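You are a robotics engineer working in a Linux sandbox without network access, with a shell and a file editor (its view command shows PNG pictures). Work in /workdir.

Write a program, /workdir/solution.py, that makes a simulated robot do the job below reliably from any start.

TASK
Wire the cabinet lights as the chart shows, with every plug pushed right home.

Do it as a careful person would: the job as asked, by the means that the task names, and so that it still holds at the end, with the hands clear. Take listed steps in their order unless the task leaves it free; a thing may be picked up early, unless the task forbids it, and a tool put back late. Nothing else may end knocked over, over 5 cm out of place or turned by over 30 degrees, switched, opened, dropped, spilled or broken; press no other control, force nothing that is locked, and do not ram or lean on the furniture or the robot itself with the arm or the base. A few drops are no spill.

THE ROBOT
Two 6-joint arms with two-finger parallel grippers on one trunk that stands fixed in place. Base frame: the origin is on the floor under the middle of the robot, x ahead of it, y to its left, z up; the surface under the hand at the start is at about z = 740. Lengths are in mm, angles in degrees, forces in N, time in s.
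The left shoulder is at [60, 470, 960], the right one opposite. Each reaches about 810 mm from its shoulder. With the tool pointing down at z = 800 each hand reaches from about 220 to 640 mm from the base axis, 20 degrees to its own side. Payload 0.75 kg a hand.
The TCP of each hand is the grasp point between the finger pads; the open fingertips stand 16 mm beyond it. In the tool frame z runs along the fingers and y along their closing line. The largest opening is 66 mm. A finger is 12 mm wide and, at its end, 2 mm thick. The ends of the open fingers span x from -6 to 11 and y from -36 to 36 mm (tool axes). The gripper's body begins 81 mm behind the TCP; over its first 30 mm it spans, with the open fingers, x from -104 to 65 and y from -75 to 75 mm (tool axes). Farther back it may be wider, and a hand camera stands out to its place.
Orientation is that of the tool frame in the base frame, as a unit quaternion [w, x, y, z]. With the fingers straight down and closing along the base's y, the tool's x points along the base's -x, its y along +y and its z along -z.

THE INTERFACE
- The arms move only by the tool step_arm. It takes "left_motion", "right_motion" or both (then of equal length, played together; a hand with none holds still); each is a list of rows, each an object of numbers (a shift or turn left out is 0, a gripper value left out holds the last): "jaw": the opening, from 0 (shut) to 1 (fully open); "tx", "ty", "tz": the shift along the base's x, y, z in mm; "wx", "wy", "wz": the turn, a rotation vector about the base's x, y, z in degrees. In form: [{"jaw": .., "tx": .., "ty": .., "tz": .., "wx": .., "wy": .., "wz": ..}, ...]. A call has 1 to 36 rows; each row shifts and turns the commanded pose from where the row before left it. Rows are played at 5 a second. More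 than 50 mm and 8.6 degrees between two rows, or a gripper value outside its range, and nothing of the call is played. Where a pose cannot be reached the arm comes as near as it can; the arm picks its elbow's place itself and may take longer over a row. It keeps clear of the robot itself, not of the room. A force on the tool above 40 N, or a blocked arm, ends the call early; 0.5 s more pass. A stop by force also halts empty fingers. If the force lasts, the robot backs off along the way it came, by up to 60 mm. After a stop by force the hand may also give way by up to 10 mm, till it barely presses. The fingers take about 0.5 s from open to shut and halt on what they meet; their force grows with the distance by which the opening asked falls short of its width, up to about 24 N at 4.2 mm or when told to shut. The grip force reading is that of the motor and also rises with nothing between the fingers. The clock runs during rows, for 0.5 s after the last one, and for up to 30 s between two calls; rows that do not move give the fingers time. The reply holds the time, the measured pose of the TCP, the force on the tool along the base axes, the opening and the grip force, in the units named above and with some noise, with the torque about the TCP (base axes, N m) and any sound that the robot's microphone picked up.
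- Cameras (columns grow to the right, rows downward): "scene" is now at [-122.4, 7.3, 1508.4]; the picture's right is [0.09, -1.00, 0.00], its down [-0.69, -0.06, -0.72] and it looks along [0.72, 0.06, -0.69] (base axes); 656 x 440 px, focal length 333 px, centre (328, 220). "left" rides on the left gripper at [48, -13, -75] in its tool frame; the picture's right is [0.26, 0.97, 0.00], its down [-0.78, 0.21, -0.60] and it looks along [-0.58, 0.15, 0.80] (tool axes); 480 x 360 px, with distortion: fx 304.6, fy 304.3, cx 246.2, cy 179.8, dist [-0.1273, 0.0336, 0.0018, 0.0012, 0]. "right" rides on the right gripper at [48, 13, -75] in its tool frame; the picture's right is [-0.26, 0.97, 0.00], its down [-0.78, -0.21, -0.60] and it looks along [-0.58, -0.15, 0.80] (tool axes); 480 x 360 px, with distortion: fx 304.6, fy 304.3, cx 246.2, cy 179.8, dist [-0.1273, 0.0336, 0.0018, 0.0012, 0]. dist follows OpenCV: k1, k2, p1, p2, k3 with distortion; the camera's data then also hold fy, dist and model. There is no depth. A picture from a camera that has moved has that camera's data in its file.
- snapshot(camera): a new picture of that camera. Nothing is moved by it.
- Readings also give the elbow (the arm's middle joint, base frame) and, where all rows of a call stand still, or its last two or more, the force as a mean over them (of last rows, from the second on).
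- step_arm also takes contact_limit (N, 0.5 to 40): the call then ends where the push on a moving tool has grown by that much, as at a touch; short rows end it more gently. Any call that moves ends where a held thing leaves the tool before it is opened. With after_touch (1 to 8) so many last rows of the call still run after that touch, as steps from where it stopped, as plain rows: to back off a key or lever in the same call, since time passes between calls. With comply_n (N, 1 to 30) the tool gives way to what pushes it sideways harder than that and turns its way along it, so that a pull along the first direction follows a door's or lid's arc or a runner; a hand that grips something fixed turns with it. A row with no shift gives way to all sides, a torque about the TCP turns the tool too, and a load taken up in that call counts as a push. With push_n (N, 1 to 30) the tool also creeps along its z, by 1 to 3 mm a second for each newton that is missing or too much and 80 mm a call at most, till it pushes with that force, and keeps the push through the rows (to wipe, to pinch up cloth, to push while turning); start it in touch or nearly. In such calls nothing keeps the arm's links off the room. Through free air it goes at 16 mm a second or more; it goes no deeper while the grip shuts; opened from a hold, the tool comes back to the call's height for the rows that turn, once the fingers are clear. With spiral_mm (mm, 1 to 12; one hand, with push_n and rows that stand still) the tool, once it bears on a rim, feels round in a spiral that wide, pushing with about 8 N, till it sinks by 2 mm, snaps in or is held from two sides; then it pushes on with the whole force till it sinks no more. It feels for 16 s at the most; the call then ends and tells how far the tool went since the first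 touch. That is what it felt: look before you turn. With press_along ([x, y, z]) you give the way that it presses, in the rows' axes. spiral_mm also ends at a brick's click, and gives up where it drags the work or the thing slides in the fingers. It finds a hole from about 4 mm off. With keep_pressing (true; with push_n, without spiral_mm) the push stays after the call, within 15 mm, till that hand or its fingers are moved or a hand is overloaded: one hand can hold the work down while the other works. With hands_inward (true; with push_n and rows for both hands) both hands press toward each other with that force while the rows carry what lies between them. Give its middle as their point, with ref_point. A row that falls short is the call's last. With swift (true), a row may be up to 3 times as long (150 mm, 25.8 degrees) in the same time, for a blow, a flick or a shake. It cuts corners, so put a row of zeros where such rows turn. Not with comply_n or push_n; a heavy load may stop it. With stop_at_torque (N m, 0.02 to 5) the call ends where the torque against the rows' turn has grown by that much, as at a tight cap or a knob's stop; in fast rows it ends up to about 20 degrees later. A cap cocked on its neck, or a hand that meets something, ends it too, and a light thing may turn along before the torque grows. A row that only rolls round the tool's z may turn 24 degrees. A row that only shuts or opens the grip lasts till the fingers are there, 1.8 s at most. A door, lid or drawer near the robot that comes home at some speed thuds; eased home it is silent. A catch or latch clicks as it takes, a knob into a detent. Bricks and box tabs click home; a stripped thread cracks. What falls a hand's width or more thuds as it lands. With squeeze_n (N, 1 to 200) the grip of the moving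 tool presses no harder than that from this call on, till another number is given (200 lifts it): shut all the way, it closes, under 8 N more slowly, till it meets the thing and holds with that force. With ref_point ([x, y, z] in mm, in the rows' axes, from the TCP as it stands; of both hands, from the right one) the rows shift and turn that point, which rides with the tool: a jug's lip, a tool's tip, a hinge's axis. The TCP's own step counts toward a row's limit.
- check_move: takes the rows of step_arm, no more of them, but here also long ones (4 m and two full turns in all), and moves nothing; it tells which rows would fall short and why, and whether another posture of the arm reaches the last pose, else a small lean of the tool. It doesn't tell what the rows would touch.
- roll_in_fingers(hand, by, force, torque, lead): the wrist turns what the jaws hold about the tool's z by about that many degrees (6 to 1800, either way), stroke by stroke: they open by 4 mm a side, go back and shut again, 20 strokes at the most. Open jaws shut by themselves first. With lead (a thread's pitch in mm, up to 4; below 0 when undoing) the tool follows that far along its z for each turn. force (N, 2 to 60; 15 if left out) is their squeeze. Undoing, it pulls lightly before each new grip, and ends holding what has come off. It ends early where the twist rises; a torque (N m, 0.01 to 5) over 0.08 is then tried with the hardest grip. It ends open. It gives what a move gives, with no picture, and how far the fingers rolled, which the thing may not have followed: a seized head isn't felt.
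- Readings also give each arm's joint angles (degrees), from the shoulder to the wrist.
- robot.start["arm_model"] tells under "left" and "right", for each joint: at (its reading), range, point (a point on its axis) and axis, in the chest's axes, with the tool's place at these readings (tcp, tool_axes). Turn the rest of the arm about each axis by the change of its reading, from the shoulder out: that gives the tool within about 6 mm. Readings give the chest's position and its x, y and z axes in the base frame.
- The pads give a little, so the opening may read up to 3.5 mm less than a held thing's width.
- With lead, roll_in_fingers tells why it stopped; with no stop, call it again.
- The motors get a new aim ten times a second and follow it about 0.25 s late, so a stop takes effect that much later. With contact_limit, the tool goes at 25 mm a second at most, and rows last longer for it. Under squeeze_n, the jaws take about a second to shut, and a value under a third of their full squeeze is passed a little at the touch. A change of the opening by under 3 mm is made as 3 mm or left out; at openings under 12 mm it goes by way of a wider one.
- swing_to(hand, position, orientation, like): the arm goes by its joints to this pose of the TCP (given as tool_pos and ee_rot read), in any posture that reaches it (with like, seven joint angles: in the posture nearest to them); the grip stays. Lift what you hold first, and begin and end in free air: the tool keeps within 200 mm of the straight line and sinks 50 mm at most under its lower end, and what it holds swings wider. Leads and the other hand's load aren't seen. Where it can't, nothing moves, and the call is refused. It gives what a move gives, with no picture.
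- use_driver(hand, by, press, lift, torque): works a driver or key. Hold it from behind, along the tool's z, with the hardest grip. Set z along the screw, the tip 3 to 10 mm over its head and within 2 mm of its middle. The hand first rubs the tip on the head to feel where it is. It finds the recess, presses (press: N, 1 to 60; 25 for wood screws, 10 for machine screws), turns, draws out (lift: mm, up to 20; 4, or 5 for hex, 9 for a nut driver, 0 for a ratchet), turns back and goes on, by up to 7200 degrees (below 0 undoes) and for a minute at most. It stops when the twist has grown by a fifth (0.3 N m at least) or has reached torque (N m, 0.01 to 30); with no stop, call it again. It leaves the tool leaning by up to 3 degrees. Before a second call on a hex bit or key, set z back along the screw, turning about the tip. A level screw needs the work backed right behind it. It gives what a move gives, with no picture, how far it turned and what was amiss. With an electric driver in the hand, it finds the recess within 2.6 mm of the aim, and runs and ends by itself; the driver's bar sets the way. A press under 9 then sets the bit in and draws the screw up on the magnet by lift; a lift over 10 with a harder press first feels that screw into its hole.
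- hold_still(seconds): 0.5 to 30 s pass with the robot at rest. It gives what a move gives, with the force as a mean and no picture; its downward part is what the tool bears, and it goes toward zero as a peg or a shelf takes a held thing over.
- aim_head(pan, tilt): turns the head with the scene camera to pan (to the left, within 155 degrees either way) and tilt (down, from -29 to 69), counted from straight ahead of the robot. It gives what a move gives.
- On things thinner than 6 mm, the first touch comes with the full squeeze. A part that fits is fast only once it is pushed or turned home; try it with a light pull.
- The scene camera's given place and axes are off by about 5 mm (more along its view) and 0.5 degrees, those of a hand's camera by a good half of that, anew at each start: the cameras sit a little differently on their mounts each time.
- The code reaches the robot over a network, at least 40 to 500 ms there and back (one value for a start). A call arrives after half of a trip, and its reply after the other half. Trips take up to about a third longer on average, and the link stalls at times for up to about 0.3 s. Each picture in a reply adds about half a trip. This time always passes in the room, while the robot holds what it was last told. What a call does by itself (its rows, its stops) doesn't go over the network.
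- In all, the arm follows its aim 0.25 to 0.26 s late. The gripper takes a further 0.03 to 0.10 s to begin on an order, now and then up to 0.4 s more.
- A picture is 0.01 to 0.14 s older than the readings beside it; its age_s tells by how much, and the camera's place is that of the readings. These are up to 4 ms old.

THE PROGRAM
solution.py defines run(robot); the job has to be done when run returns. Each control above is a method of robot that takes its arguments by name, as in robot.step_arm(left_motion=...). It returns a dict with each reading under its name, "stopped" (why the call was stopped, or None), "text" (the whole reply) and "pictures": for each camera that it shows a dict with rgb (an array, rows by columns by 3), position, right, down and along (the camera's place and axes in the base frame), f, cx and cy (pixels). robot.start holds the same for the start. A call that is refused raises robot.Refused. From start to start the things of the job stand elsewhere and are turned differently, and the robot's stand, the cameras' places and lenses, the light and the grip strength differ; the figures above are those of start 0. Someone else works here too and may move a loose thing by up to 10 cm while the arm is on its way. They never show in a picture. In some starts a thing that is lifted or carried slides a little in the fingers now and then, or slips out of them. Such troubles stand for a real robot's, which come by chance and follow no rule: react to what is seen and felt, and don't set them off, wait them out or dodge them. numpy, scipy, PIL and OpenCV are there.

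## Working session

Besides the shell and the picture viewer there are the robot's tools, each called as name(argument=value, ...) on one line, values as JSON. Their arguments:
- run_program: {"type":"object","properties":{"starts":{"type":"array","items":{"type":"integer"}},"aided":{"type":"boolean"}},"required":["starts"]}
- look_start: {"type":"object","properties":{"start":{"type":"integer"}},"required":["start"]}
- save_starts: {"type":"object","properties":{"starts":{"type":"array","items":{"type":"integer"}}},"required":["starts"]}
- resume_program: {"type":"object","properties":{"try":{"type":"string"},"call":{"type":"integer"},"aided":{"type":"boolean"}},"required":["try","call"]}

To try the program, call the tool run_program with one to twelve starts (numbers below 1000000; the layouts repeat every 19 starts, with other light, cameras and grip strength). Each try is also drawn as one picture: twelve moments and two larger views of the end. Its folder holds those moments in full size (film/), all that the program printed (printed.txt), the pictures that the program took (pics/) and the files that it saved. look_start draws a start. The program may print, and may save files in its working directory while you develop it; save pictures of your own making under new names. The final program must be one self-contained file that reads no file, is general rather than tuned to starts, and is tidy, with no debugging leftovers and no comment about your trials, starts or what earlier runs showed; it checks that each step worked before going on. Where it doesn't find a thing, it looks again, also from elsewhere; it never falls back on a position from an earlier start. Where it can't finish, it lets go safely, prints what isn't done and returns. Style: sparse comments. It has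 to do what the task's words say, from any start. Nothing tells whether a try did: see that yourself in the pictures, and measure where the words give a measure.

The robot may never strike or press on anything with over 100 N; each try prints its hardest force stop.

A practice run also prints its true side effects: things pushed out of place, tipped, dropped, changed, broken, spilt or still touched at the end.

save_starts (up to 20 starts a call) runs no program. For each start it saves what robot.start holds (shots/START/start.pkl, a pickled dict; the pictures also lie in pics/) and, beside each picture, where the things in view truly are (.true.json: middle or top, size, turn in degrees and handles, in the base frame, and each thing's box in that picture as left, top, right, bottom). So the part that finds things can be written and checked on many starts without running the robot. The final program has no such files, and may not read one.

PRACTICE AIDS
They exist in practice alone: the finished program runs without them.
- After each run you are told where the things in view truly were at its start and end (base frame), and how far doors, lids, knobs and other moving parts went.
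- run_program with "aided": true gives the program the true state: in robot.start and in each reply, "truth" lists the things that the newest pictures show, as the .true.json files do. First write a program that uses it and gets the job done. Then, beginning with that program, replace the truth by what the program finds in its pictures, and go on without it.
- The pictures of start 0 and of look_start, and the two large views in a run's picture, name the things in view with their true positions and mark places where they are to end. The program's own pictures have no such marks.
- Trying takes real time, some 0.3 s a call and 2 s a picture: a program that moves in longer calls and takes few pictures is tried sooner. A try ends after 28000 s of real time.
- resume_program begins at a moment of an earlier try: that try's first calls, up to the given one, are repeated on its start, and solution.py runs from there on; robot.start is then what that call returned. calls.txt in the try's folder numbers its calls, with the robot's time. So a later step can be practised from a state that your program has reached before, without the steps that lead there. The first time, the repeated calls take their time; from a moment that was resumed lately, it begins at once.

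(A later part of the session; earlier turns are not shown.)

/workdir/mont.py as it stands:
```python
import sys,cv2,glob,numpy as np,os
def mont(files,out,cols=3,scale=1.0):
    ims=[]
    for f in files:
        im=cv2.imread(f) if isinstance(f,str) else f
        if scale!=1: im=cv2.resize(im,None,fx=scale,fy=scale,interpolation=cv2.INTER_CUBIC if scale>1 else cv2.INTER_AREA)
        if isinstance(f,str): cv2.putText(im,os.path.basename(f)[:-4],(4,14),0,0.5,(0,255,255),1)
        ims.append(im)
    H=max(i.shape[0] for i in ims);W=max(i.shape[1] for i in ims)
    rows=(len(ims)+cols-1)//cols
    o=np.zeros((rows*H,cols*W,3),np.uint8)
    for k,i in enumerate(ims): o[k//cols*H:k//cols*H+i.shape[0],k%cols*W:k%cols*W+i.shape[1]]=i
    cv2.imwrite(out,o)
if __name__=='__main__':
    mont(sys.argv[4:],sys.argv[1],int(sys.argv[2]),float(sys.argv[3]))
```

run_program(starts=[210,211,213,215,216,217,218,221,223,224,225,227], aided=false)

```text
start 210: the program ran to its end; ended at 991 s after 667 calls; force stops 0; side effects: none; picture: runs/038_start210/film.png
truly, at the start (base frame, mm): black lead middle [413.0, 300.0, 761.0]; black plug middle [512.0, 340.0, 764.0], turned -90.0 degrees; black plug middle [512.0, 260.0, 764.0], turned -90.0 degrees; black lead middle [413.0, 155.0, 761.0]; black plug middle [512.0, 195.0, 764.0], turned -90.0 degrees; black plug middle [512.0, 115.0, 764.0], turned -90.0 degrees; white lead middle [413.0, 10.0, 761.0]; white plug middle [504.0, 50.0, 764.0], turned -90.0 degrees; white plug middle [504.0, -30.0, 764.0], turned -90.0 degrees; white lead middle [413.0, -135.0, 761.0]; white plug middle [504.0, -95.0, 764.0], turned -90.0 degrees; white plug middle [504.0, -175.0, 764.0], turned -90.0 degrees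; white lead middle [413.0, -280.0, 761.0]; white plug middle [504.0, -240.0, 764.0], turned -90.0 degrees; white plug middle [504.0, -320.0, 764.0], turned -90.0 degrees; light panel middle [353.0, 10.0, 762.0], turned -90.0 degrees
truly, at the end (base frame, mm): black lead middle [258.0, 220.0, 787.0]; black plug middle [288.0, 270.0, 771.0], turned 90.0 degrees; black plug middle [289.0, 192.0, 771.0], turned -90.0 degrees; black lead middle [196.0, 85.0, 763.0]; black plug middle [288.0, 158.0, 771.0], turned -90.0 degrees; black plug middle [289.0, -4.0, 771.0], turned -90.0 degrees; white lead middle [248.0, 32.0, 804.0]; white plug middle [280.0, 80.0, 771.0], turned -90.0 degrees; white plug middle [281.0, -38.0, 771.0], turned 90.0 degrees; white lead middle [191.0, -134.0, 763.0]; white plug middle [281.0, -72.0, 771.0], turned -90.0 degrees; white plug middle [281.0, -190.0, 771.0], turned -90.0 degrees; white lead middle [198.0, -201.0, 765.0]; white plug middle [280.0, -106.0, 771.0], turned -90.0 degrees; white plug middle [281.0, -290.0, 771.0], turned -90.0 degrees; rubber mallet middle [540.0, -573.0, 889.0], turned 90.0 degrees
All plugs are home.

start 211: the program ran to its end; ended at 1054 s after 665 calls; force stops 0; side effects: none; picture: runs/038_start211/film.png
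truly, at the start (base frame, mm): black lead middle [413.0, 350.0, 761.0]; black plug middle [512.0, 390.0, 764.0], turned -90.0 degrees; black plug middle [512.0, 310.0, 764.0], turned -90.0 degrees; black lead middle [413.0, 205.0, 761.0]; black plug middle [512.0, 245.0, 764.0], turned -90.0 degrees; black plug middle [512.0, 165.0, 764.0], turned -90.0 degrees; white lead middle [413.0, 60.0, 761.0]; white plug middle [504.0, 100.0, 764.0], turned -90.0 degrees; white plug middle [504.0, 20.0, 764.0], turned -90.0 degrees; white lead middle [413.0, -85.0, 761.0]; white plug middle [504.0, -45.0, 764.0], turned -90.0 degrees; white plug middle [504.0, -125.0, 764.0], turned -90.0 degrees; white lead middle [413.0, -230.0, 761.0]; white plug middle [504.0, -190.0, 764.0], turned -90.0 degrees; white plug middle [504.0, -270.0, 764.0], turned -90.0 degrees; light panel middle [353.0, 60.0, 762.0], turned -90.0 degrees
truly, at the end (base frame, mm): black lead middle [256.0, 271.0, 789.0]; black plug middle [289.0, 321.0, 771.0], turned 90.0 degrees; black plug middle [288.0, 243.0, 771.0], turned -90.0 degrees; black lead middle [196.0, 137.0, 763.0]; black plug middle [289.0, 209.0, 771.0], turned -90.0 degrees; black plug middle [288.0, 47.0, 771.0], turned -90.0 degrees; white lead middle [278.0, 54.0, 781.0]; white plug middle [281.0, 131.0, 771.0], turned 90.0 degrees; white plug middle [281.0, 13.0, 771.0], turned -90.0 degrees; white lead middle [224.0, -74.0, 781.0]; white plug middle [281.0, -21.0, 771.0], turned -90.0 degrees; white plug middle [281.0, -139.0, 771.0], turned -92.0 degrees; white lead middle [260.0, -138.0, 774.0]; white plug middle [281.0, -55.0, 771.0], turned -90.0 degrees; white plug middle [281.0, -239.0, 771.0], turned 90.0 degrees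; rubber mallet middle [540.0, -523.0, 889.0], turned 90.0 degrees
All plugs are home.

start 213: the program ran to its end; ended at 814 s after 612 calls; force stops 0; side effects: none; picture: runs/038_start213/film.png
truly, at the start (base frame, mm): black lead middle [463.0, 400.0, 761.0]; black plug middle [562.0, 440.0, 764.0], turned -90.0 degrees; black plug middle [562.0, 360.0, 764.0], turned -90.0 degrees; black lead middle [463.0, 255.0, 761.0]; black plug middle [562.0, 295.0, 764.0], turned -90.0 degrees; black plug middle [562.0, 215.0, 764.0], turned -90.0 degrees; white lead middle [463.0, 110.0, 761.0]; white plug middle [554.0, 150.0, 764.0], turned -90.0 degrees; white plug middle [554.0, 70.0, 764.0], turned -90.0 degrees; white lead middle [463.0, -35.0, 761.0]; white plug middle [554.0, 5.0, 764.0], turned -90.0 degrees; white plug middle [554.0, -75.0, 764.0], turned -90.0 degrees; white lead middle [463.0, -180.0, 761.0]; white plug middle [554.0, -140.0, 764.0], turned -90.0 degrees; white plug middle [554.0, -220.0, 764.0], turned -90.0 degrees; light panel middle [403.0, 110.0, 762.0], turned -90.0 degrees
truly, at the end (base frame, mm): black lead middle [306.0, 322.0, 788.0]; black plug middle [338.0, 371.0, 771.0], turned 90.0 degrees; black plug middle [339.0, 293.0, 771.0], turned -90.0 degrees; black lead middle [298.0, 161.0, 770.0]; black plug middle [338.0, 259.0, 771.0], turned 90.0 degrees; black plug middle [338.0, 97.0, 771.0], turned -90.0 degrees; white lead middle [328.0, 103.0, 779.0]; white plug middle [330.0, 181.0, 771.0], turned 90.0 degrees; white plug middle [330.0, 63.0, 771.0], turned -90.0 degrees; white lead middle [306.0, -59.0, 793.0]; white plug middle [330.0, 29.0, 771.0], turned 90.0 degrees; white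 plug middle [330.0, -89.0, 771.0], turned -90.0 degrees; white lead middle [283.0, -106.0, 768.0]; white plug middle [330.0, -5.0, 771.0], turned -90.0 degrees; white plug middle [329.0, -189.0, 771.0], turned -90.0 degrees; rubber mallet middle [590.0, -473.0, 889.0], turned 90.0 degrees
All plugs are home.

start 215: the program ran to its end; ended at 1050 s after 649 calls; force stops 0; side effects: none; picture: runs/038_start215/film.png
truly, at the start (base frame, mm): black lead middle [502.0, 263.0, 761.0]; black plug middle [601.0, 304.0, 764.0], turned -90.0 degrees; black plug middle [601.0, 224.0, 764.0], turned -90.0 degrees; black lead middle [503.0, 118.0, 761.0]; black plug middle [601.0, 159.0, 764.0], turned -90.0 degrees; black plug middle [602.0, 79.0, 764.0], turned -90.0 degrees; white lead middle [503.0, -27.0, 761.0]; white plug middle [594.0, 14.0, 764.0], turned -90.0 degrees; white plug middle [595.0, -66.0, 764.0], turned -90.0 degrees; white lead middle [504.0, -172.0, 761.0]; white plug middle [595.0, -131.0, 764.0], turned -90.0 degrees; white plug middle [595.0, -211.0, 764.0], turned -90.0 degrees; white lead middle [505.0, -317.0, 761.0]; white plug middle [596.0, -276.0, 764.0], turned -90.0 degrees; white plug middle [596.0, -356.0, 764.0], turned -90.0 degrees; light panel middle [443.0, -27.0, 762.0], turned -90.0 degrees
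truly, at the end (base frame, mm): black lead middle [343.0, 182.0, 789.0]; black plug middle [378.0, 233.0, 771.0], turned 90.0 degrees; black plug middle [378.0, 155.0, 771.0], turned -90.0 degrees; black lead middle [290.0, 59.0, 763.0]; black plug middle [378.0, 121.0, 771.0], turned -90.0 degrees; black plug middle [379.0, -41.0, 771.0], turned -90.0 degrees; white lead middle [350.0, -30.0, 789.0]; white plug middle [370.0, 43.0, 771.0], turned 90.0 degrees; white plug middle [370.0, -75.0, 771.0], turned -89.0 degrees; white lead middle [368.0, -149.0, 781.0]; white plug middle [370.0, -109.0, 771.0], turned -90.0 degrees; white plug middle [371.0, -227.0, 771.0], turned 90.0 degrees; white lead middle [354.0, -225.0, 780.0]; white plug middle [371.0, -143.0, 771.0], turned -89.0 degrees; white plug middle [372.0, -327.0, 771.0], turned 90.0 degrees; orange t-shirt middle [488.0, 498.0, 784.0], its own corners (two of the hem, then the upper outer ends) [[480.0, 592.0, 743.0], [506.0, 488.0, 742.0], [359.0, 579.0, 752.0], [547.0, 567.0, 741.0]], the middle of its top edge [456.0, 388.0, 745.0], 12% lying open
All plugs are home.

start 216: the program ran to its end; ended at 996 s after 638 calls; force stops 0; side effects: none; picture: runs/038_start216/film.png
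truly, at the start (base frame, mm): black lead middle [413.0, 300.0, 761.0]; black plug middle [512.0, 340.0, 764.0], turned -90.0 degrees; black plug middle [512.0, 260.0, 764.0], turned -90.0 degrees; black lead middle [413.0, 155.0, 761.0]; black plug middle [512.0, 195.0, 764.0], turned -90.0 degrees; black plug middle [512.0, 115.0, 764.0], turned -90.0 degrees; white lead middle [413.0, 10.0, 761.0]; white plug middle [504.0, 50.0, 764.0], turned -90.0 degrees; white plug middle [504.0, -30.0, 764.0], turned -90.0 degrees; white lead middle [413.0, -135.0, 761.0]; white plug middle [504.0, -95.0, 764.0], turned -90.0 degrees; white plug middle [504.0, -175.0, 764.0], turned -90.0 degrees; white lead middle [413.0, -280.0, 761.0]; white plug middle [504.0, -240.0, 764.0], turned -90.0 degrees; white plug middle [504.0, -320.0, 764.0], turned -90.0 degrees; light panel middle [353.0, 10.0, 762.0], turned -90.0 degrees
truly, at the end (base frame, mm): black lead middle [255.0, 221.0, 788.0]; black plug middle [288.0, 271.0, 771.0], turned 90.0 degrees; black plug middle [288.0, 193.0, 771.0], turned -90.0 degrees; black lead middle [197.0, 89.0, 763.0]; black plug middle [288.0, 159.0, 771.0], turned -90.0 degrees; black plug middle [288.0, -3.0, 771.0], turned -90.0 degrees; white lead middle [266.0, 1.0, 780.0]; white plug middle [280.0, 81.0, 771.0], turned 90.0 degrees; white plug middle [280.0, -37.0, 771.0], turned -90.0 degrees; white lead middle [190.0, -134.0, 763.0]; white plug middle [280.0, -71.0, 771.0], turned -90.0 degrees; white plug middle [280.0, -189.0, 771.0], turned -90.0 degrees; white lead middle [258.0, -185.0, 773.0]; white plug middle [280.0, -105.0, 771.0], turned -90.0 degrees; white plug middle [279.0, -289.0, 771.0], turned 90.0 degrees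; rubber mallet middle [540.0, -573.0, 889.0], turned 90.0 degrees
All plugs are home.

start 217: the program ran to its end; ended at 971 s after 738 calls; force stops 0; side effects: none; picture: runs/038_start217/film.png
truly, at the start (base frame, mm): black lead middle [413.0, 300.0, 761.0]; black plug middle [512.0, 340.0, 764.0], turned -90.0 degrees; black plug middle [512.0, 260.0, 764.0], turned -90.0 degrees; black lead middle [413.0, 155.0, 761.0]; black plug middle [512.0, 195.0, 764.0], turned -90.0 degrees; black plug middle [512.0, 115.0, 764.0], turned -90.0 degrees; white lead middle [413.0, 10.0, 761.0]; white plug middle [504.0, 50.0, 764.0], turned -90.0 degrees; white plug middle [504.0, -30.0, 764.0], turned -90.0 degrees; white lead middle [413.0, -135.0, 761.0]; white plug middle [504.0, -95.0, 764.0], turned -90.0 degrees; white plug middle [504.0, -175.0, 764.0], turned -90.0 degrees; white lead middle [413.0, -280.0, 761.0]; white plug middle [504.0, -240.0, 764.0], turned -90.0 degrees; white plug middle [504.0, -320.0, 764.0], turned -90.0 degrees; light panel middle [353.0, 10.0, 762.0], turned -90.0 degrees
truly, at the end (base frame, mm): black lead middle [256.0, 219.0, 789.0]; black plug middle [288.0, 270.0, 771.0], turned 90.0 degrees; black plug middle [288.0, 192.0, 771.0], turned -90.0 degrees; black lead middle [196.0, 85.0, 763.0]; black plug middle [289.0, 158.0, 771.0], turned -90.0 degrees; black plug middle [289.0, -4.0, 771.0], turned -90.0 degrees; white lead middle [191.0, 17.0, 764.0]; white plug middle [281.0, 80.0, 771.0], turned -90.0 degrees; white plug middle [281.0, -38.0, 771.0], turned -90.0 degrees; white lead middle [193.0, -135.0, 763.0]; white plug middle [280.0, -72.0, 771.0], turned -90.0 degrees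; white plug middle [281.0, -190.0, 771.0], turned -90.0 degrees; white lead middle [197.0, -201.0, 765.0]; white plug middle [281.0, -106.0, 771.0], turned -89.0 degrees; white plug middle [280.0, -290.0, 771.0], turned -89.0 degrees; rubber mallet middle [540.0, -573.0, 889.0], turned 90.0 degrees
All plugs are home.

start 218: the program ran to its end; ended at 1002 s after 699 calls; force stops 0; side effects: none; picture: runs/038_start218/film.png
truly, at the start (base frame, mm): black lead middle [513.0, 300.0, 761.0]; black plug middle [612.0, 340.0, 764.0], turned -90.0 degrees; black plug middle [612.0, 260.0, 764.0], turned -90.0 degrees; black lead middle [513.0, 155.0, 761.0]; black plug middle [612.0, 195.0, 764.0], turned -90.0 degrees; black plug middle [612.0, 115.0, 764.0], turned -90.0 degrees; white lead middle [513.0, 10.0, 761.0]; white plug middle [604.0, 50.0, 764.0], turned -90.0 degrees; white plug middle [604.0, -30.0, 764.0], turned -90.0 degrees; white lead middle [513.0, -135.0, 761.0]; white plug middle [604.0, -95.0, 764.0], turned -90.0 degrees; white plug middle [604.0, -175.0, 764.0], turned -90.0 degrees; white lead middle [513.0, -280.0, 761.0]; white plug middle [604.0, -240.0, 764.0], turned -90.0 degrees; white plug middle [604.0, -320.0, 764.0], turned -90.0 degrees; light panel middle [453.0, 10.0, 762.0], turned -90.0 degrees
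truly, at the end (base frame, mm): black lead middle [354.0, 221.0, 789.0]; black plug middle [387.0, 271.0, 771.0], turned 90.0 degrees; black plug middle [387.0, 193.0, 771.0], turned -90.0 degrees; black lead middle [299.0, 97.0, 763.0]; black plug middle [388.0, 159.0, 771.0], turned -90.0 degrees; black plug middle [387.0, -3.0, 771.0], turned -90.0 degrees; white lead middle [361.0, 34.0, 786.0]; white plug middle [379.0, 81.0, 771.0], turned -90.0 degrees; white plug middle [379.0, -37.0, 771.0], turned 90.0 degrees; white lead middle [309.0, -131.0, 772.0]; white plug middle [378.0, -71.0, 771.0], turned -85.0 degrees; white plug middle [378.0, -189.0, 771.0], turned -91.0 degrees; white lead middle [295.0, -200.0, 767.0]; white plug middle [378.0, -105.0, 771.0], turned -90.0 degrees; white plug middle [377.0, -289.0, 771.0], turned -91.0 degrees; orange t-shirt middle [487.0, 548.0, 784.0], its own corners (two of the hem, then the upper outer ends) [[479.0, 642.0, 743.0], [506.0, 538.0, 742.0], [359.0, 629.0, 752.0], [547.0, 617.0, 741.0]], the middle of its top edge [456.0, 438.0, 745.0], 12% lying open
the plug is not where it was
All plugs are home.

start 221: the program ran to its end; ended at 959 s after 678 calls; force stops 0; side effects: none; picture: runs/038_start221/film.png
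truly, at the start (base frame, mm): black lead middle [463.0, 400.0, 761.0]; black plug middle [562.0, 440.0, 764.0], turned -90.0 degrees; black plug middle [562.0, 360.0, 764.0], turned -90.0 degrees; black lead middle [463.0, 255.0, 761.0]; black plug middle [562.0, 295.0, 764.0], turned -90.0 degrees; black plug middle [562.0, 215.0, 764.0], turned -90.0 degrees; white lead middle [463.0, 110.0, 761.0]; white plug middle [554.0, 150.0, 764.0], turned -90.0 degrees; white plug middle [554.0, 70.0, 764.0], turned -90.0 degrees; white lead middle [463.0, -35.0, 761.0]; white plug middle [554.0, 5.0, 764.0], turned -90.0 degrees; white plug middle [554.0, -75.0, 764.0], turned -90.0 degrees; white lead middle [463.0, -180.0, 761.0]; white plug middle [554.0, -140.0, 764.0], turned -90.0 degrees; white plug middle [554.0, -220.0, 764.0], turned -90.0 degrees; light panel middle [403.0, 110.0, 762.0], turned -90.0 degrees
truly, at the end (base frame, mm): black lead middle [306.0, 322.0, 789.0]; black plug middle [337.0, 371.0, 771.0], turned 90.0 degrees; black plug middle [337.0, 293.0, 771.0], turned -90.0 degrees; black lead middle [243.0, 181.0, 763.0]; black plug middle [338.0, 259.0, 771.0], turned -90.0 degrees; black plug middle [337.0, 97.0, 771.0], turned -90.0 degrees; white lead middle [328.0, 102.0, 779.0]; white plug middle [329.0, 181.0, 771.0], turned 90.0 degrees; white plug middle [330.0, 63.0, 771.0], turned -90.0 degrees; white lead middle [312.0, -54.0, 792.0]; white plug middle [330.0, 29.0, 771.0], turned 90.0 degrees; white plug middle [330.0, -89.0, 771.0], turned -90.0 degrees; white lead middle [289.0, -108.0, 768.0]; white plug middle [330.0, -5.0, 771.0], turned -90.0 degrees; white plug middle [329.0, -189.0, 771.0], turned -89.0 degrees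; rubber mallet middle [590.0, -473.0, 889.0], turned 90.0 degrees
the plug is not where it was
the plug is not where it was
All plugs are home.

start 223: the program ran to its end; ended at 2014 s after 1257 calls; force stops 5, the hardest at 40 N; side effects: none; picture: runs/038_start223/film.png
truly, at the start (base frame, mm): black lead middle [510.0, 420.0, 761.0]; black plug middle [609.0, 460.0, 764.0], turned -90.0 degrees; black plug middle [609.0, 380.0, 764.0], turned -90.0 degrees; black lead middle [509.0, 275.0, 761.0]; black plug middle [608.0, 315.0, 764.0], turned -90.0 degrees; black plug middle [608.0, 235.0, 764.0], turned -90.0 degrees; white lead middle [508.0, 130.0, 761.0]; white plug middle [599.0, 90.0, 764.0], turned -90.0 degrees; white lead middle [508.0, -15.0, 761.0]; white plug middle [599.0, 25.0, 764.0], turned -90.0 degrees; white plug middle [598.0, -55.0, 764.0], turned -90.0 degrees; white lead middle [507.0, -160.0, 761.0]; white plug middle [598.0, -120.0, 764.0], turned -90.0 degrees; white plug middle [598.0, -200.0, 764.0], turned -90.0 degrees; light panel middle [448.0, 131.0, 762.0], turned -90.0 degrees; orange t-shirt middle [488.0, 648.0, 784.0], its own corners (two of the hem, then the upper outer ends) [[480.0, 742.0, 743.0], [506.0, 638.0, 742.0], [359.0, 729.0, 752.0], [547.0, 717.0, 741.0]], the middle of its top edge [456.0, 538.0, 745.0], 12% lying open
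truly, at the end (base frame, mm): black lead middle [351.0, 343.0, 789.0]; black plug middle [386.0, 392.0, 771.0], turned 90.0 degrees; black plug middle [384.0, 314.0, 771.0], turned -90.0 degrees; black lead middle [290.0, 203.0, 763.0]; black plug middle [385.0, 280.0, 771.0], turned -90.0 degrees; black plug middle [385.0, 118.0, 771.0], turned -90.0 degrees; white lead middle [324.0, 144.0, 791.0]; white plug middle [377.0, 202.0, 771.0], turned -91.0 degrees; white plug middle [376.0, 84.0, 771.0], turned -91.0 degrees; white lead middle [362.0, -18.0, 795.0]; white plug middle [376.0, 50.0, 771.0], turned -90.0 degrees; white plug middle [374.0, -68.0, 771.0], turned -90.0 degrees; white lead middle [348.0, -77.0, 765.0]; white plug middle [376.0, 16.0, 771.0], turned -90.0 degrees; white plug middle [375.0, -168.0, 771.0], turned -91.0 degrees; rubber mallet middle [640.0, -473.0, 889.0], turned 90.0 degrees
the right hand was stopped on its way
the plug is not where it was
the plug is not where it was
the cable is not seen to lie on a box
the plug is not where it was
the plug is not where it was
the fingers do not hold the plug
All plugs are home.

start 224: the program ran to its end; ended at 926 s after 597 calls; force stops 0; side effects: none; picture: runs/038_start224/film.png
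truly, at the start (base frame, mm): black lead middle [463.0, 300.0, 761.0]; black plug middle [562.0, 340.0, 764.0], turned -90.0 degrees; black plug middle [562.0, 260.0, 764.0], turned -90.0 degrees; black lead middle [463.0, 155.0, 761.0]; black plug middle [562.0, 195.0, 764.0], turned -90.0 degrees; black plug middle [562.0, 115.0, 764.0], turned -90.0 degrees; white lead middle [463.0, 10.0, 761.0]; white plug middle [554.0, -30.0, 764.0], turned -90.0 degrees; white lead middle [463.0, -135.0, 761.0]; white plug middle [554.0, -95.0, 764.0], turned -90.0 degrees; white plug middle [554.0, -175.0, 764.0], turned -90.0 degrees; white lead middle [463.0, -280.0, 761.0]; white plug middle [554.0, -240.0, 764.0], turned -90.0 degrees; white plug middle [554.0, -320.0, 764.0], turned -90.0 degrees; orange t-shirt middle [437.0, 548.0, 784.0], its own corners (two of the hem, then the upper outer ends) [[429.0, 642.0, 743.0], [456.0, 538.0, 742.0], [309.0, 629.0, 752.0], [497.0, 617.0, 741.0]], the middle of its top edge [406.0, 438.0, 745.0], 12% lying open; light panel middle [403.0, 10.0, 762.0], turned -90.0 degrees
truly, at the end (base frame, mm): black lead middle [305.0, 221.0, 788.0]; black plug middle [338.0, 271.0, 771.0], turned 90.0 degrees; black plug middle [338.0, 193.0, 771.0], turned -90.0 degrees; black lead middle [249.0, 97.0, 763.0]; black plug middle [337.0, 159.0, 771.0], turned -90.0 degrees; black plug middle [338.0, -3.0, 771.0], turned -90.0 degrees; white lead middle [309.0, -1.0, 780.0]; white plug middle [330.0, 81.0, 771.0], turned 90.0 degrees; white plug middle [329.0, -37.0, 771.0], turned -90.0 degrees; white lead middle [325.0, -111.0, 778.0]; white plug middle [330.0, -71.0, 771.0], turned -90.0 degrees; white plug middle [329.0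, -189.0, 771.0], turned 90.0 degrees; white lead middle [308.0, -189.0, 779.0]; white plug middle [330.0, -105.0, 771.0], turned -91.0 degrees; white plug middle [329.0, -289.0, 771.0], turned 90.0 degrees; orange t-shirt middle [437.0, 548.0, 784.0], its own corners (two of the hem, then the upper outer ends) [[429.0, 642.0, 743.0], [456.0, 538.0, 742.0], [309.0, 629.0, 752.0], [497.0, 617.0, 741.0]], the middle of its top edge [406.0, 438.0, 745.0], 12% lying open
All plugs are home.

start 225: the program ran to its end; ended at 813 s after 635 calls; force stops 0; side effects: none; picture: runs/038_start225/film.png
truly, at the start (base frame, mm): black lead middle [513.0, 350.0, 761.0]; black lead middle [513.0, 205.0, 761.0]; white lead middle [513.0, 60.0, 761.0]; white plug middle [604.0, 20.0, 764.0], turned -90.0 degrees; white lead middle [513.0, -85.0, 761.0]; white plug middle [604.0, -45.0, 764.0], turned -90.0 degrees; white plug middle [604.0, -125.0, 764.0], turned -90.0 degrees; white lead middle [513.0, -230.0, 761.0]; white plug middle [604.0, -190.0, 764.0], turned -90.0 degrees; white plug middle [604.0, -270.0, 764.0], turned -90.0 degrees; light panel middle [453.0, 60.0, 762.0], turned -90.0 degrees; orange t-shirt middle [488.0, 598.0, 784.0], its own corners (two of the hem, then the upper outer ends) [[480.0, 692.0, 743.0], [506.0, 588.0, 742.0], [359.0, 679.0, 752.0], [547.0, 667.0, 741.0]], the middle of its top edge [456.0, 488.0, 745.0], 12% lying open
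truly, at the end (base frame, mm): black lead middle [355.0, 271.0, 789.0]; black plug middle [387.0, 321.0, 771.0], turned 90.0 degrees; black plug middle [388.0, 243.0, 771.0], turned -90.0 degrees; black lead middle [301.0, 149.0, 763.0]; black plug middle [388.0, 209.0, 771.0], turned -90.0 degrees; black plug middle [388.0, 47.0, 771.0], turned -90.0 degrees; white lead middle [310.0, 55.0, 765.0]; white plug middle [380.0, 131.0, 771.0], turned -91.0 degrees; white plug middle [379.0, 13.0, 771.0], turned -90.0 degrees; white lead middle [359.0, -110.0, 770.0]; white plug middle [380.0, -21.0, 771.0], turned 90.0 degrees; white plug middle [380.0, -139.0, 771.0], turned -91.0 degrees; white lead middle [301.0, -162.0, 763.0]; white plug middle [380.0, -55.0, 771.0], turned -90.0 degrees; white plug middle [378.0, -239.0, 771.0], turned -91.0 degrees; orange t-shirt middle [488.0, 598.0, 784.0], its own corners (two of the hem, then the upper outer ends) [[480.0, 692.0, 743.0], [506.0, 588.0, 742.0], [359.0, 679.0, 752.0], [547.0, 667.0, 741.0]], the middle of its top edge [456.0, 488.0, 745.0], 12% lying open
All plugs are home.

start 227: the program ran to its end; ended at 1213 s after 730 calls; force stops 1, the hardest at 40 N; side effects: none; picture: runs/038_start227/film.png
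truly, at the start (base frame, mm): black lead middle [513.0, 450.0, 761.0]; black plug middle [612.0, 490.0, 764.0], turned -90.0 degrees; black plug middle [612.0, 410.0, 764.0], turned -90.0 degrees; black lead middle [513.0, 305.0, 761.0]; black plug middle [612.0, 345.0, 764.0], turned -90.0 degrees; black plug middle [612.0, 265.0, 764.0], turned -90.0 degrees; white lead middle [513.0, 160.0, 761.0]; white lead middle [513.0, 15.0, 761.0]; white plug middle [604.0, 55.0, 764.0], turned -90.0 degrees; white plug middle [604.0, -25.0, 764.0], turned -90.0 degrees; white lead middle [513.0, -130.0, 761.0]; white plug middle [604.0, -90.0, 764.0], turned -90.0 degrees; white plug middle [604.0, -170.0, 764.0], turned -90.0 degrees; light panel middle [453.0, 160.0, 762.0], turned -90.0 degrees; rubber mallet middle [640.0, -423.0, 889.0], turned 90.0 degrees
truly, at the end (base frame, mm): black lead middle [353.0, 372.0, 791.0]; black plug middle [390.0, 423.0, 771.0], turned 90.0 degrees; black plug middle [389.0, 345.0, 771.0], turned -90.0 degrees; black lead middle [358.0, 220.0, 777.0]; black plug middle [388.0, 311.0, 771.0], turned 90.0 degrees; black plug middle [389.0, 149.0, 771.0], turned -90.0 degrees; white lead middle [379.0, 154.0, 779.0]; white plug middle [381.0, 233.0, 771.0], turned 90.0 degrees; white plug middle [381.0, 115.0, 771.0], turned -91.0 degrees; white lead middle [346.0, 37.0, 795.0]; white plug middle [380.0, -38.0, 771.0], turned 91.0 degrees; white lead middle [317.0, -55.0, 766.0]; white plug middle [381.0, 47.0, 771.0], turned -91.0 degrees; white plug middle [379.0, -137.0, 771.0], turned -90.0 degrees; rubber mallet middle [640.0, -423.0, 889.0], turned 90.0 degrees; orange t-shirt middle [487.0, 698.0, 784.0], its own corners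 (two of the hem, then the upper outer ends) [[479.0, 792.0, 743.0], [506.0, 688.0, 742.0], [358.0, 779.0, 752.0], [547.0, 767.0, 741.0]], the middle of its top edge [455.0, 588.0, 745.0], 12% lying open
All plugs are home.
```

```bash
cd /workdir && python - <<'E'
import glob,cv2,numpy as np
from mont import mont
ims=[]
for s in (227,223,225):
    P=sorted(glob.glob(f'runs/038_start{s}/pics/*.png'),key=lambda p:int(p.split('/')[-1].split('_')[0]))
    print(s,[p.split('/')[-1] for p in P[-6:]])
    for p in P[-4:]:
        im=cv2.imread(p)[:230,40:440];im=cv2.resize(im,None,fx=1.25,fy=1.25,interpolation=cv2.INTER_CUBIC);im=(255*(im/255.)**0.8).astype(np.uint8)
        cv2.putText(im,f'{s} '+p.split('/')[-1],(4,14),0,0.5,(0,255,255),1);ims.append(im)
mont(ims,'v/a.png',4)
E
```

```text
227 ['764_right.png', '776_right.png', '781_right.png', '784_left.png', '786_left.png', '788_left.png']
223 ['1296_left.png', '1312_right.png', '1317_right.png', '1320_left.png', '1322_left.png', '1324_left.png']
225 ['666_right.png', '673_right.png', '678_right.png', '680_right.png', '683_left.png', '685_left.png']
```

View /workdir/runs/038_start227/film.png

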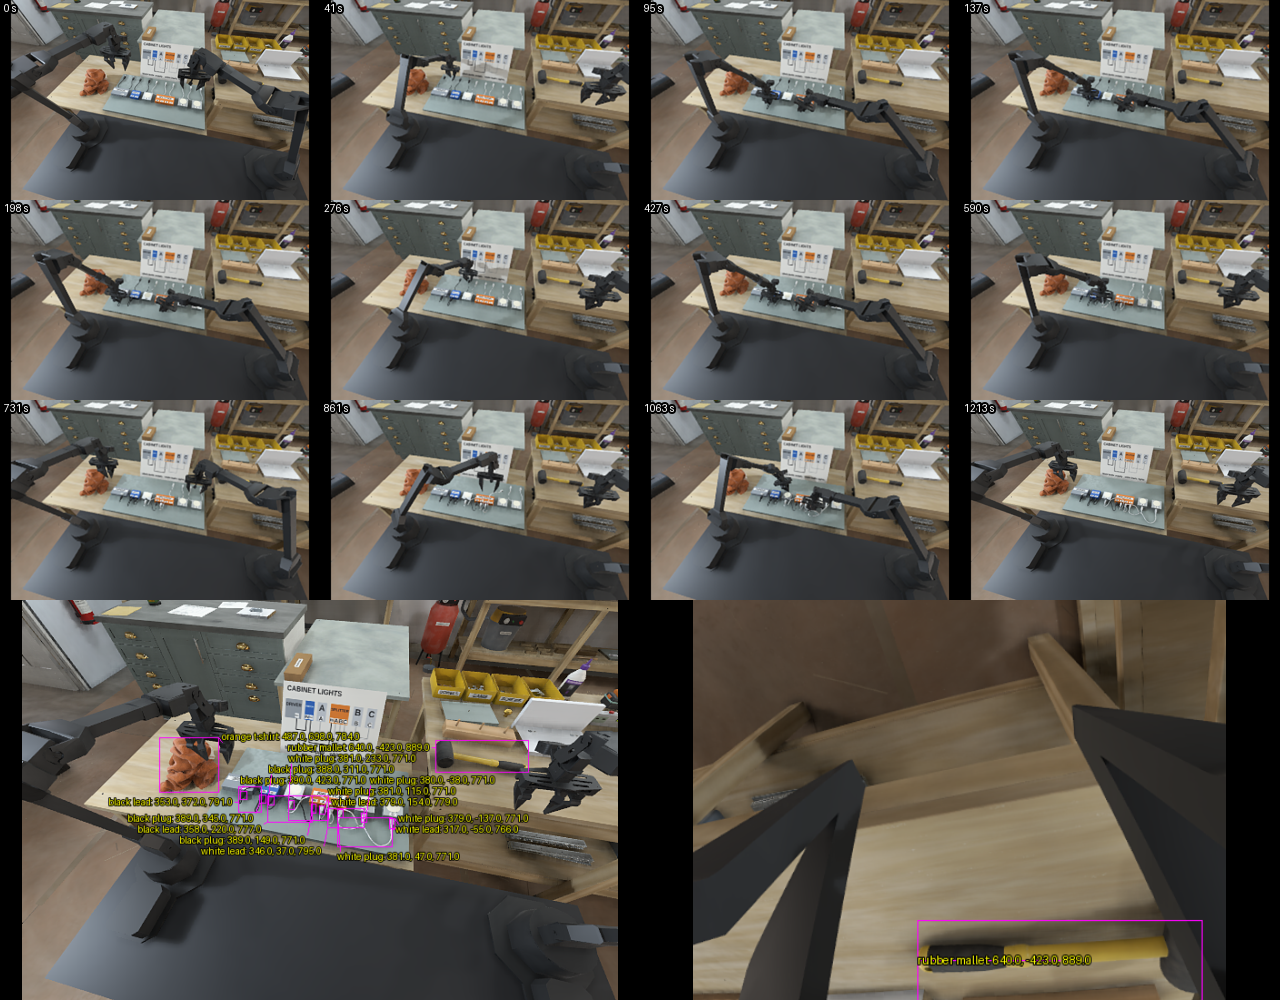

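View /workdir/v/a.png

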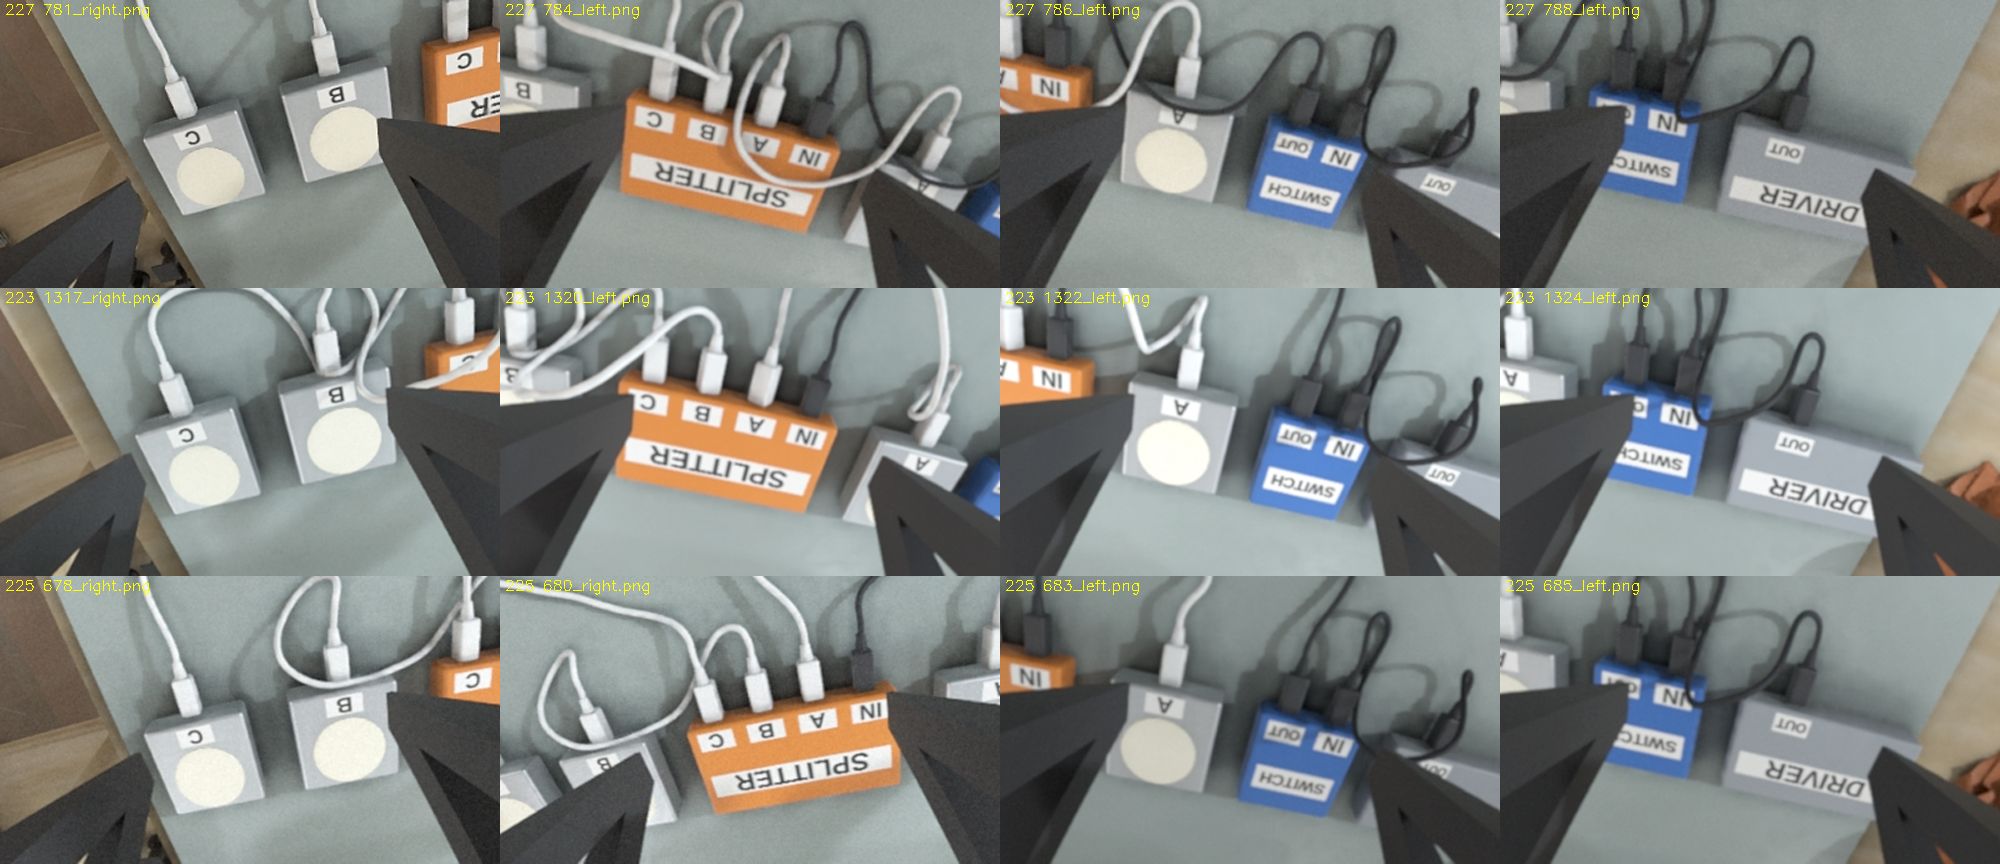

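```bash
cd /workdir && python - <<'E'
import cv2,numpy as np
from mont import mont
ims=[]
for p,(x,y) in (('runs/038_start223/pics/1317_right.png',(300,55)),('runs/038_start223/pics/1320_left.png',(60,45)),('runs/038_start227/pics/781_right.png',(300,50))):
    im=cv2.imread(p)[max(y-45,0):max(y-45,0)+90,x-45:x+45];ims.append(cv2.resize(im,None,fx=6,fy=6,interpolation=cv2.INTER_CUBIC))
mont(ims,'v/a.png',3)
E
md5sum solution.py; cmp solution.py runs/038_start223/solution.py && echo same; grep -n "#" solution.py | wc -l; grep -n -i "start [0-9]\|trial\|debug\|earlier run" solution.py
```

```text
1d6163708082897fe7010e30bcc8ebc8  solution.py
same
26
227:        def misses(trial):
228:            return (view.pixels(carry(place(trial), outline.point)) * normals).sum(1) - goal
```

View /workdir/v/a.png

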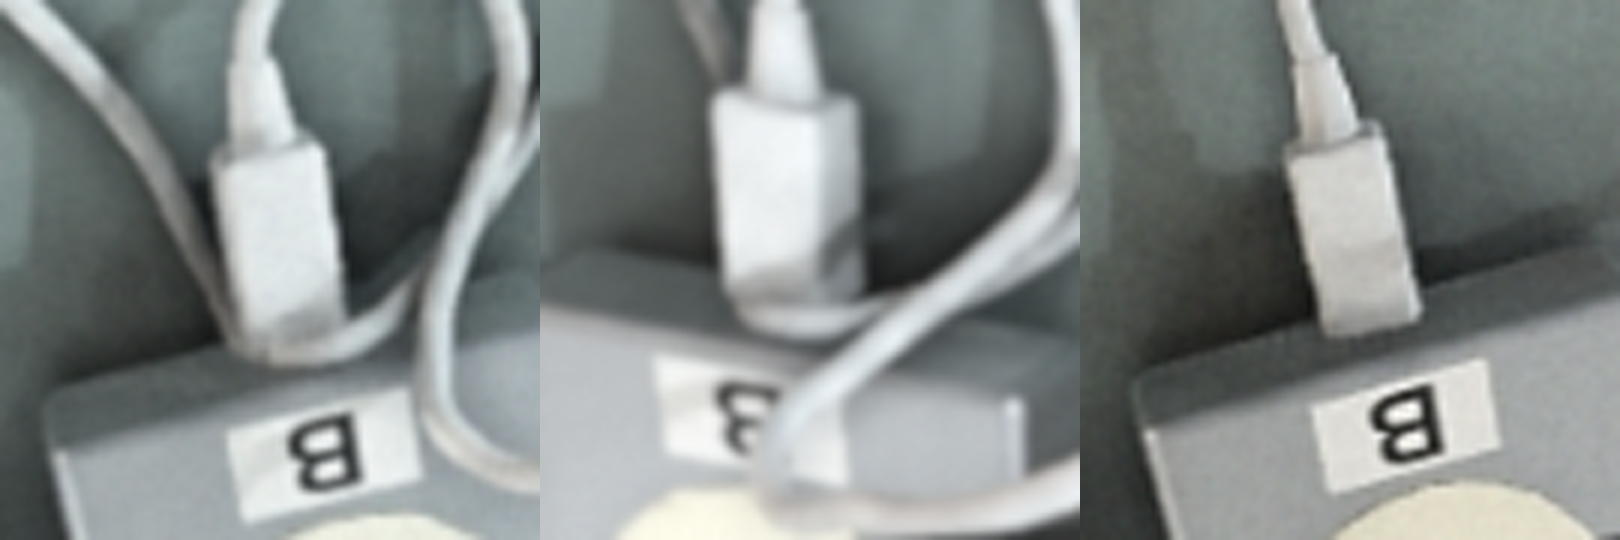

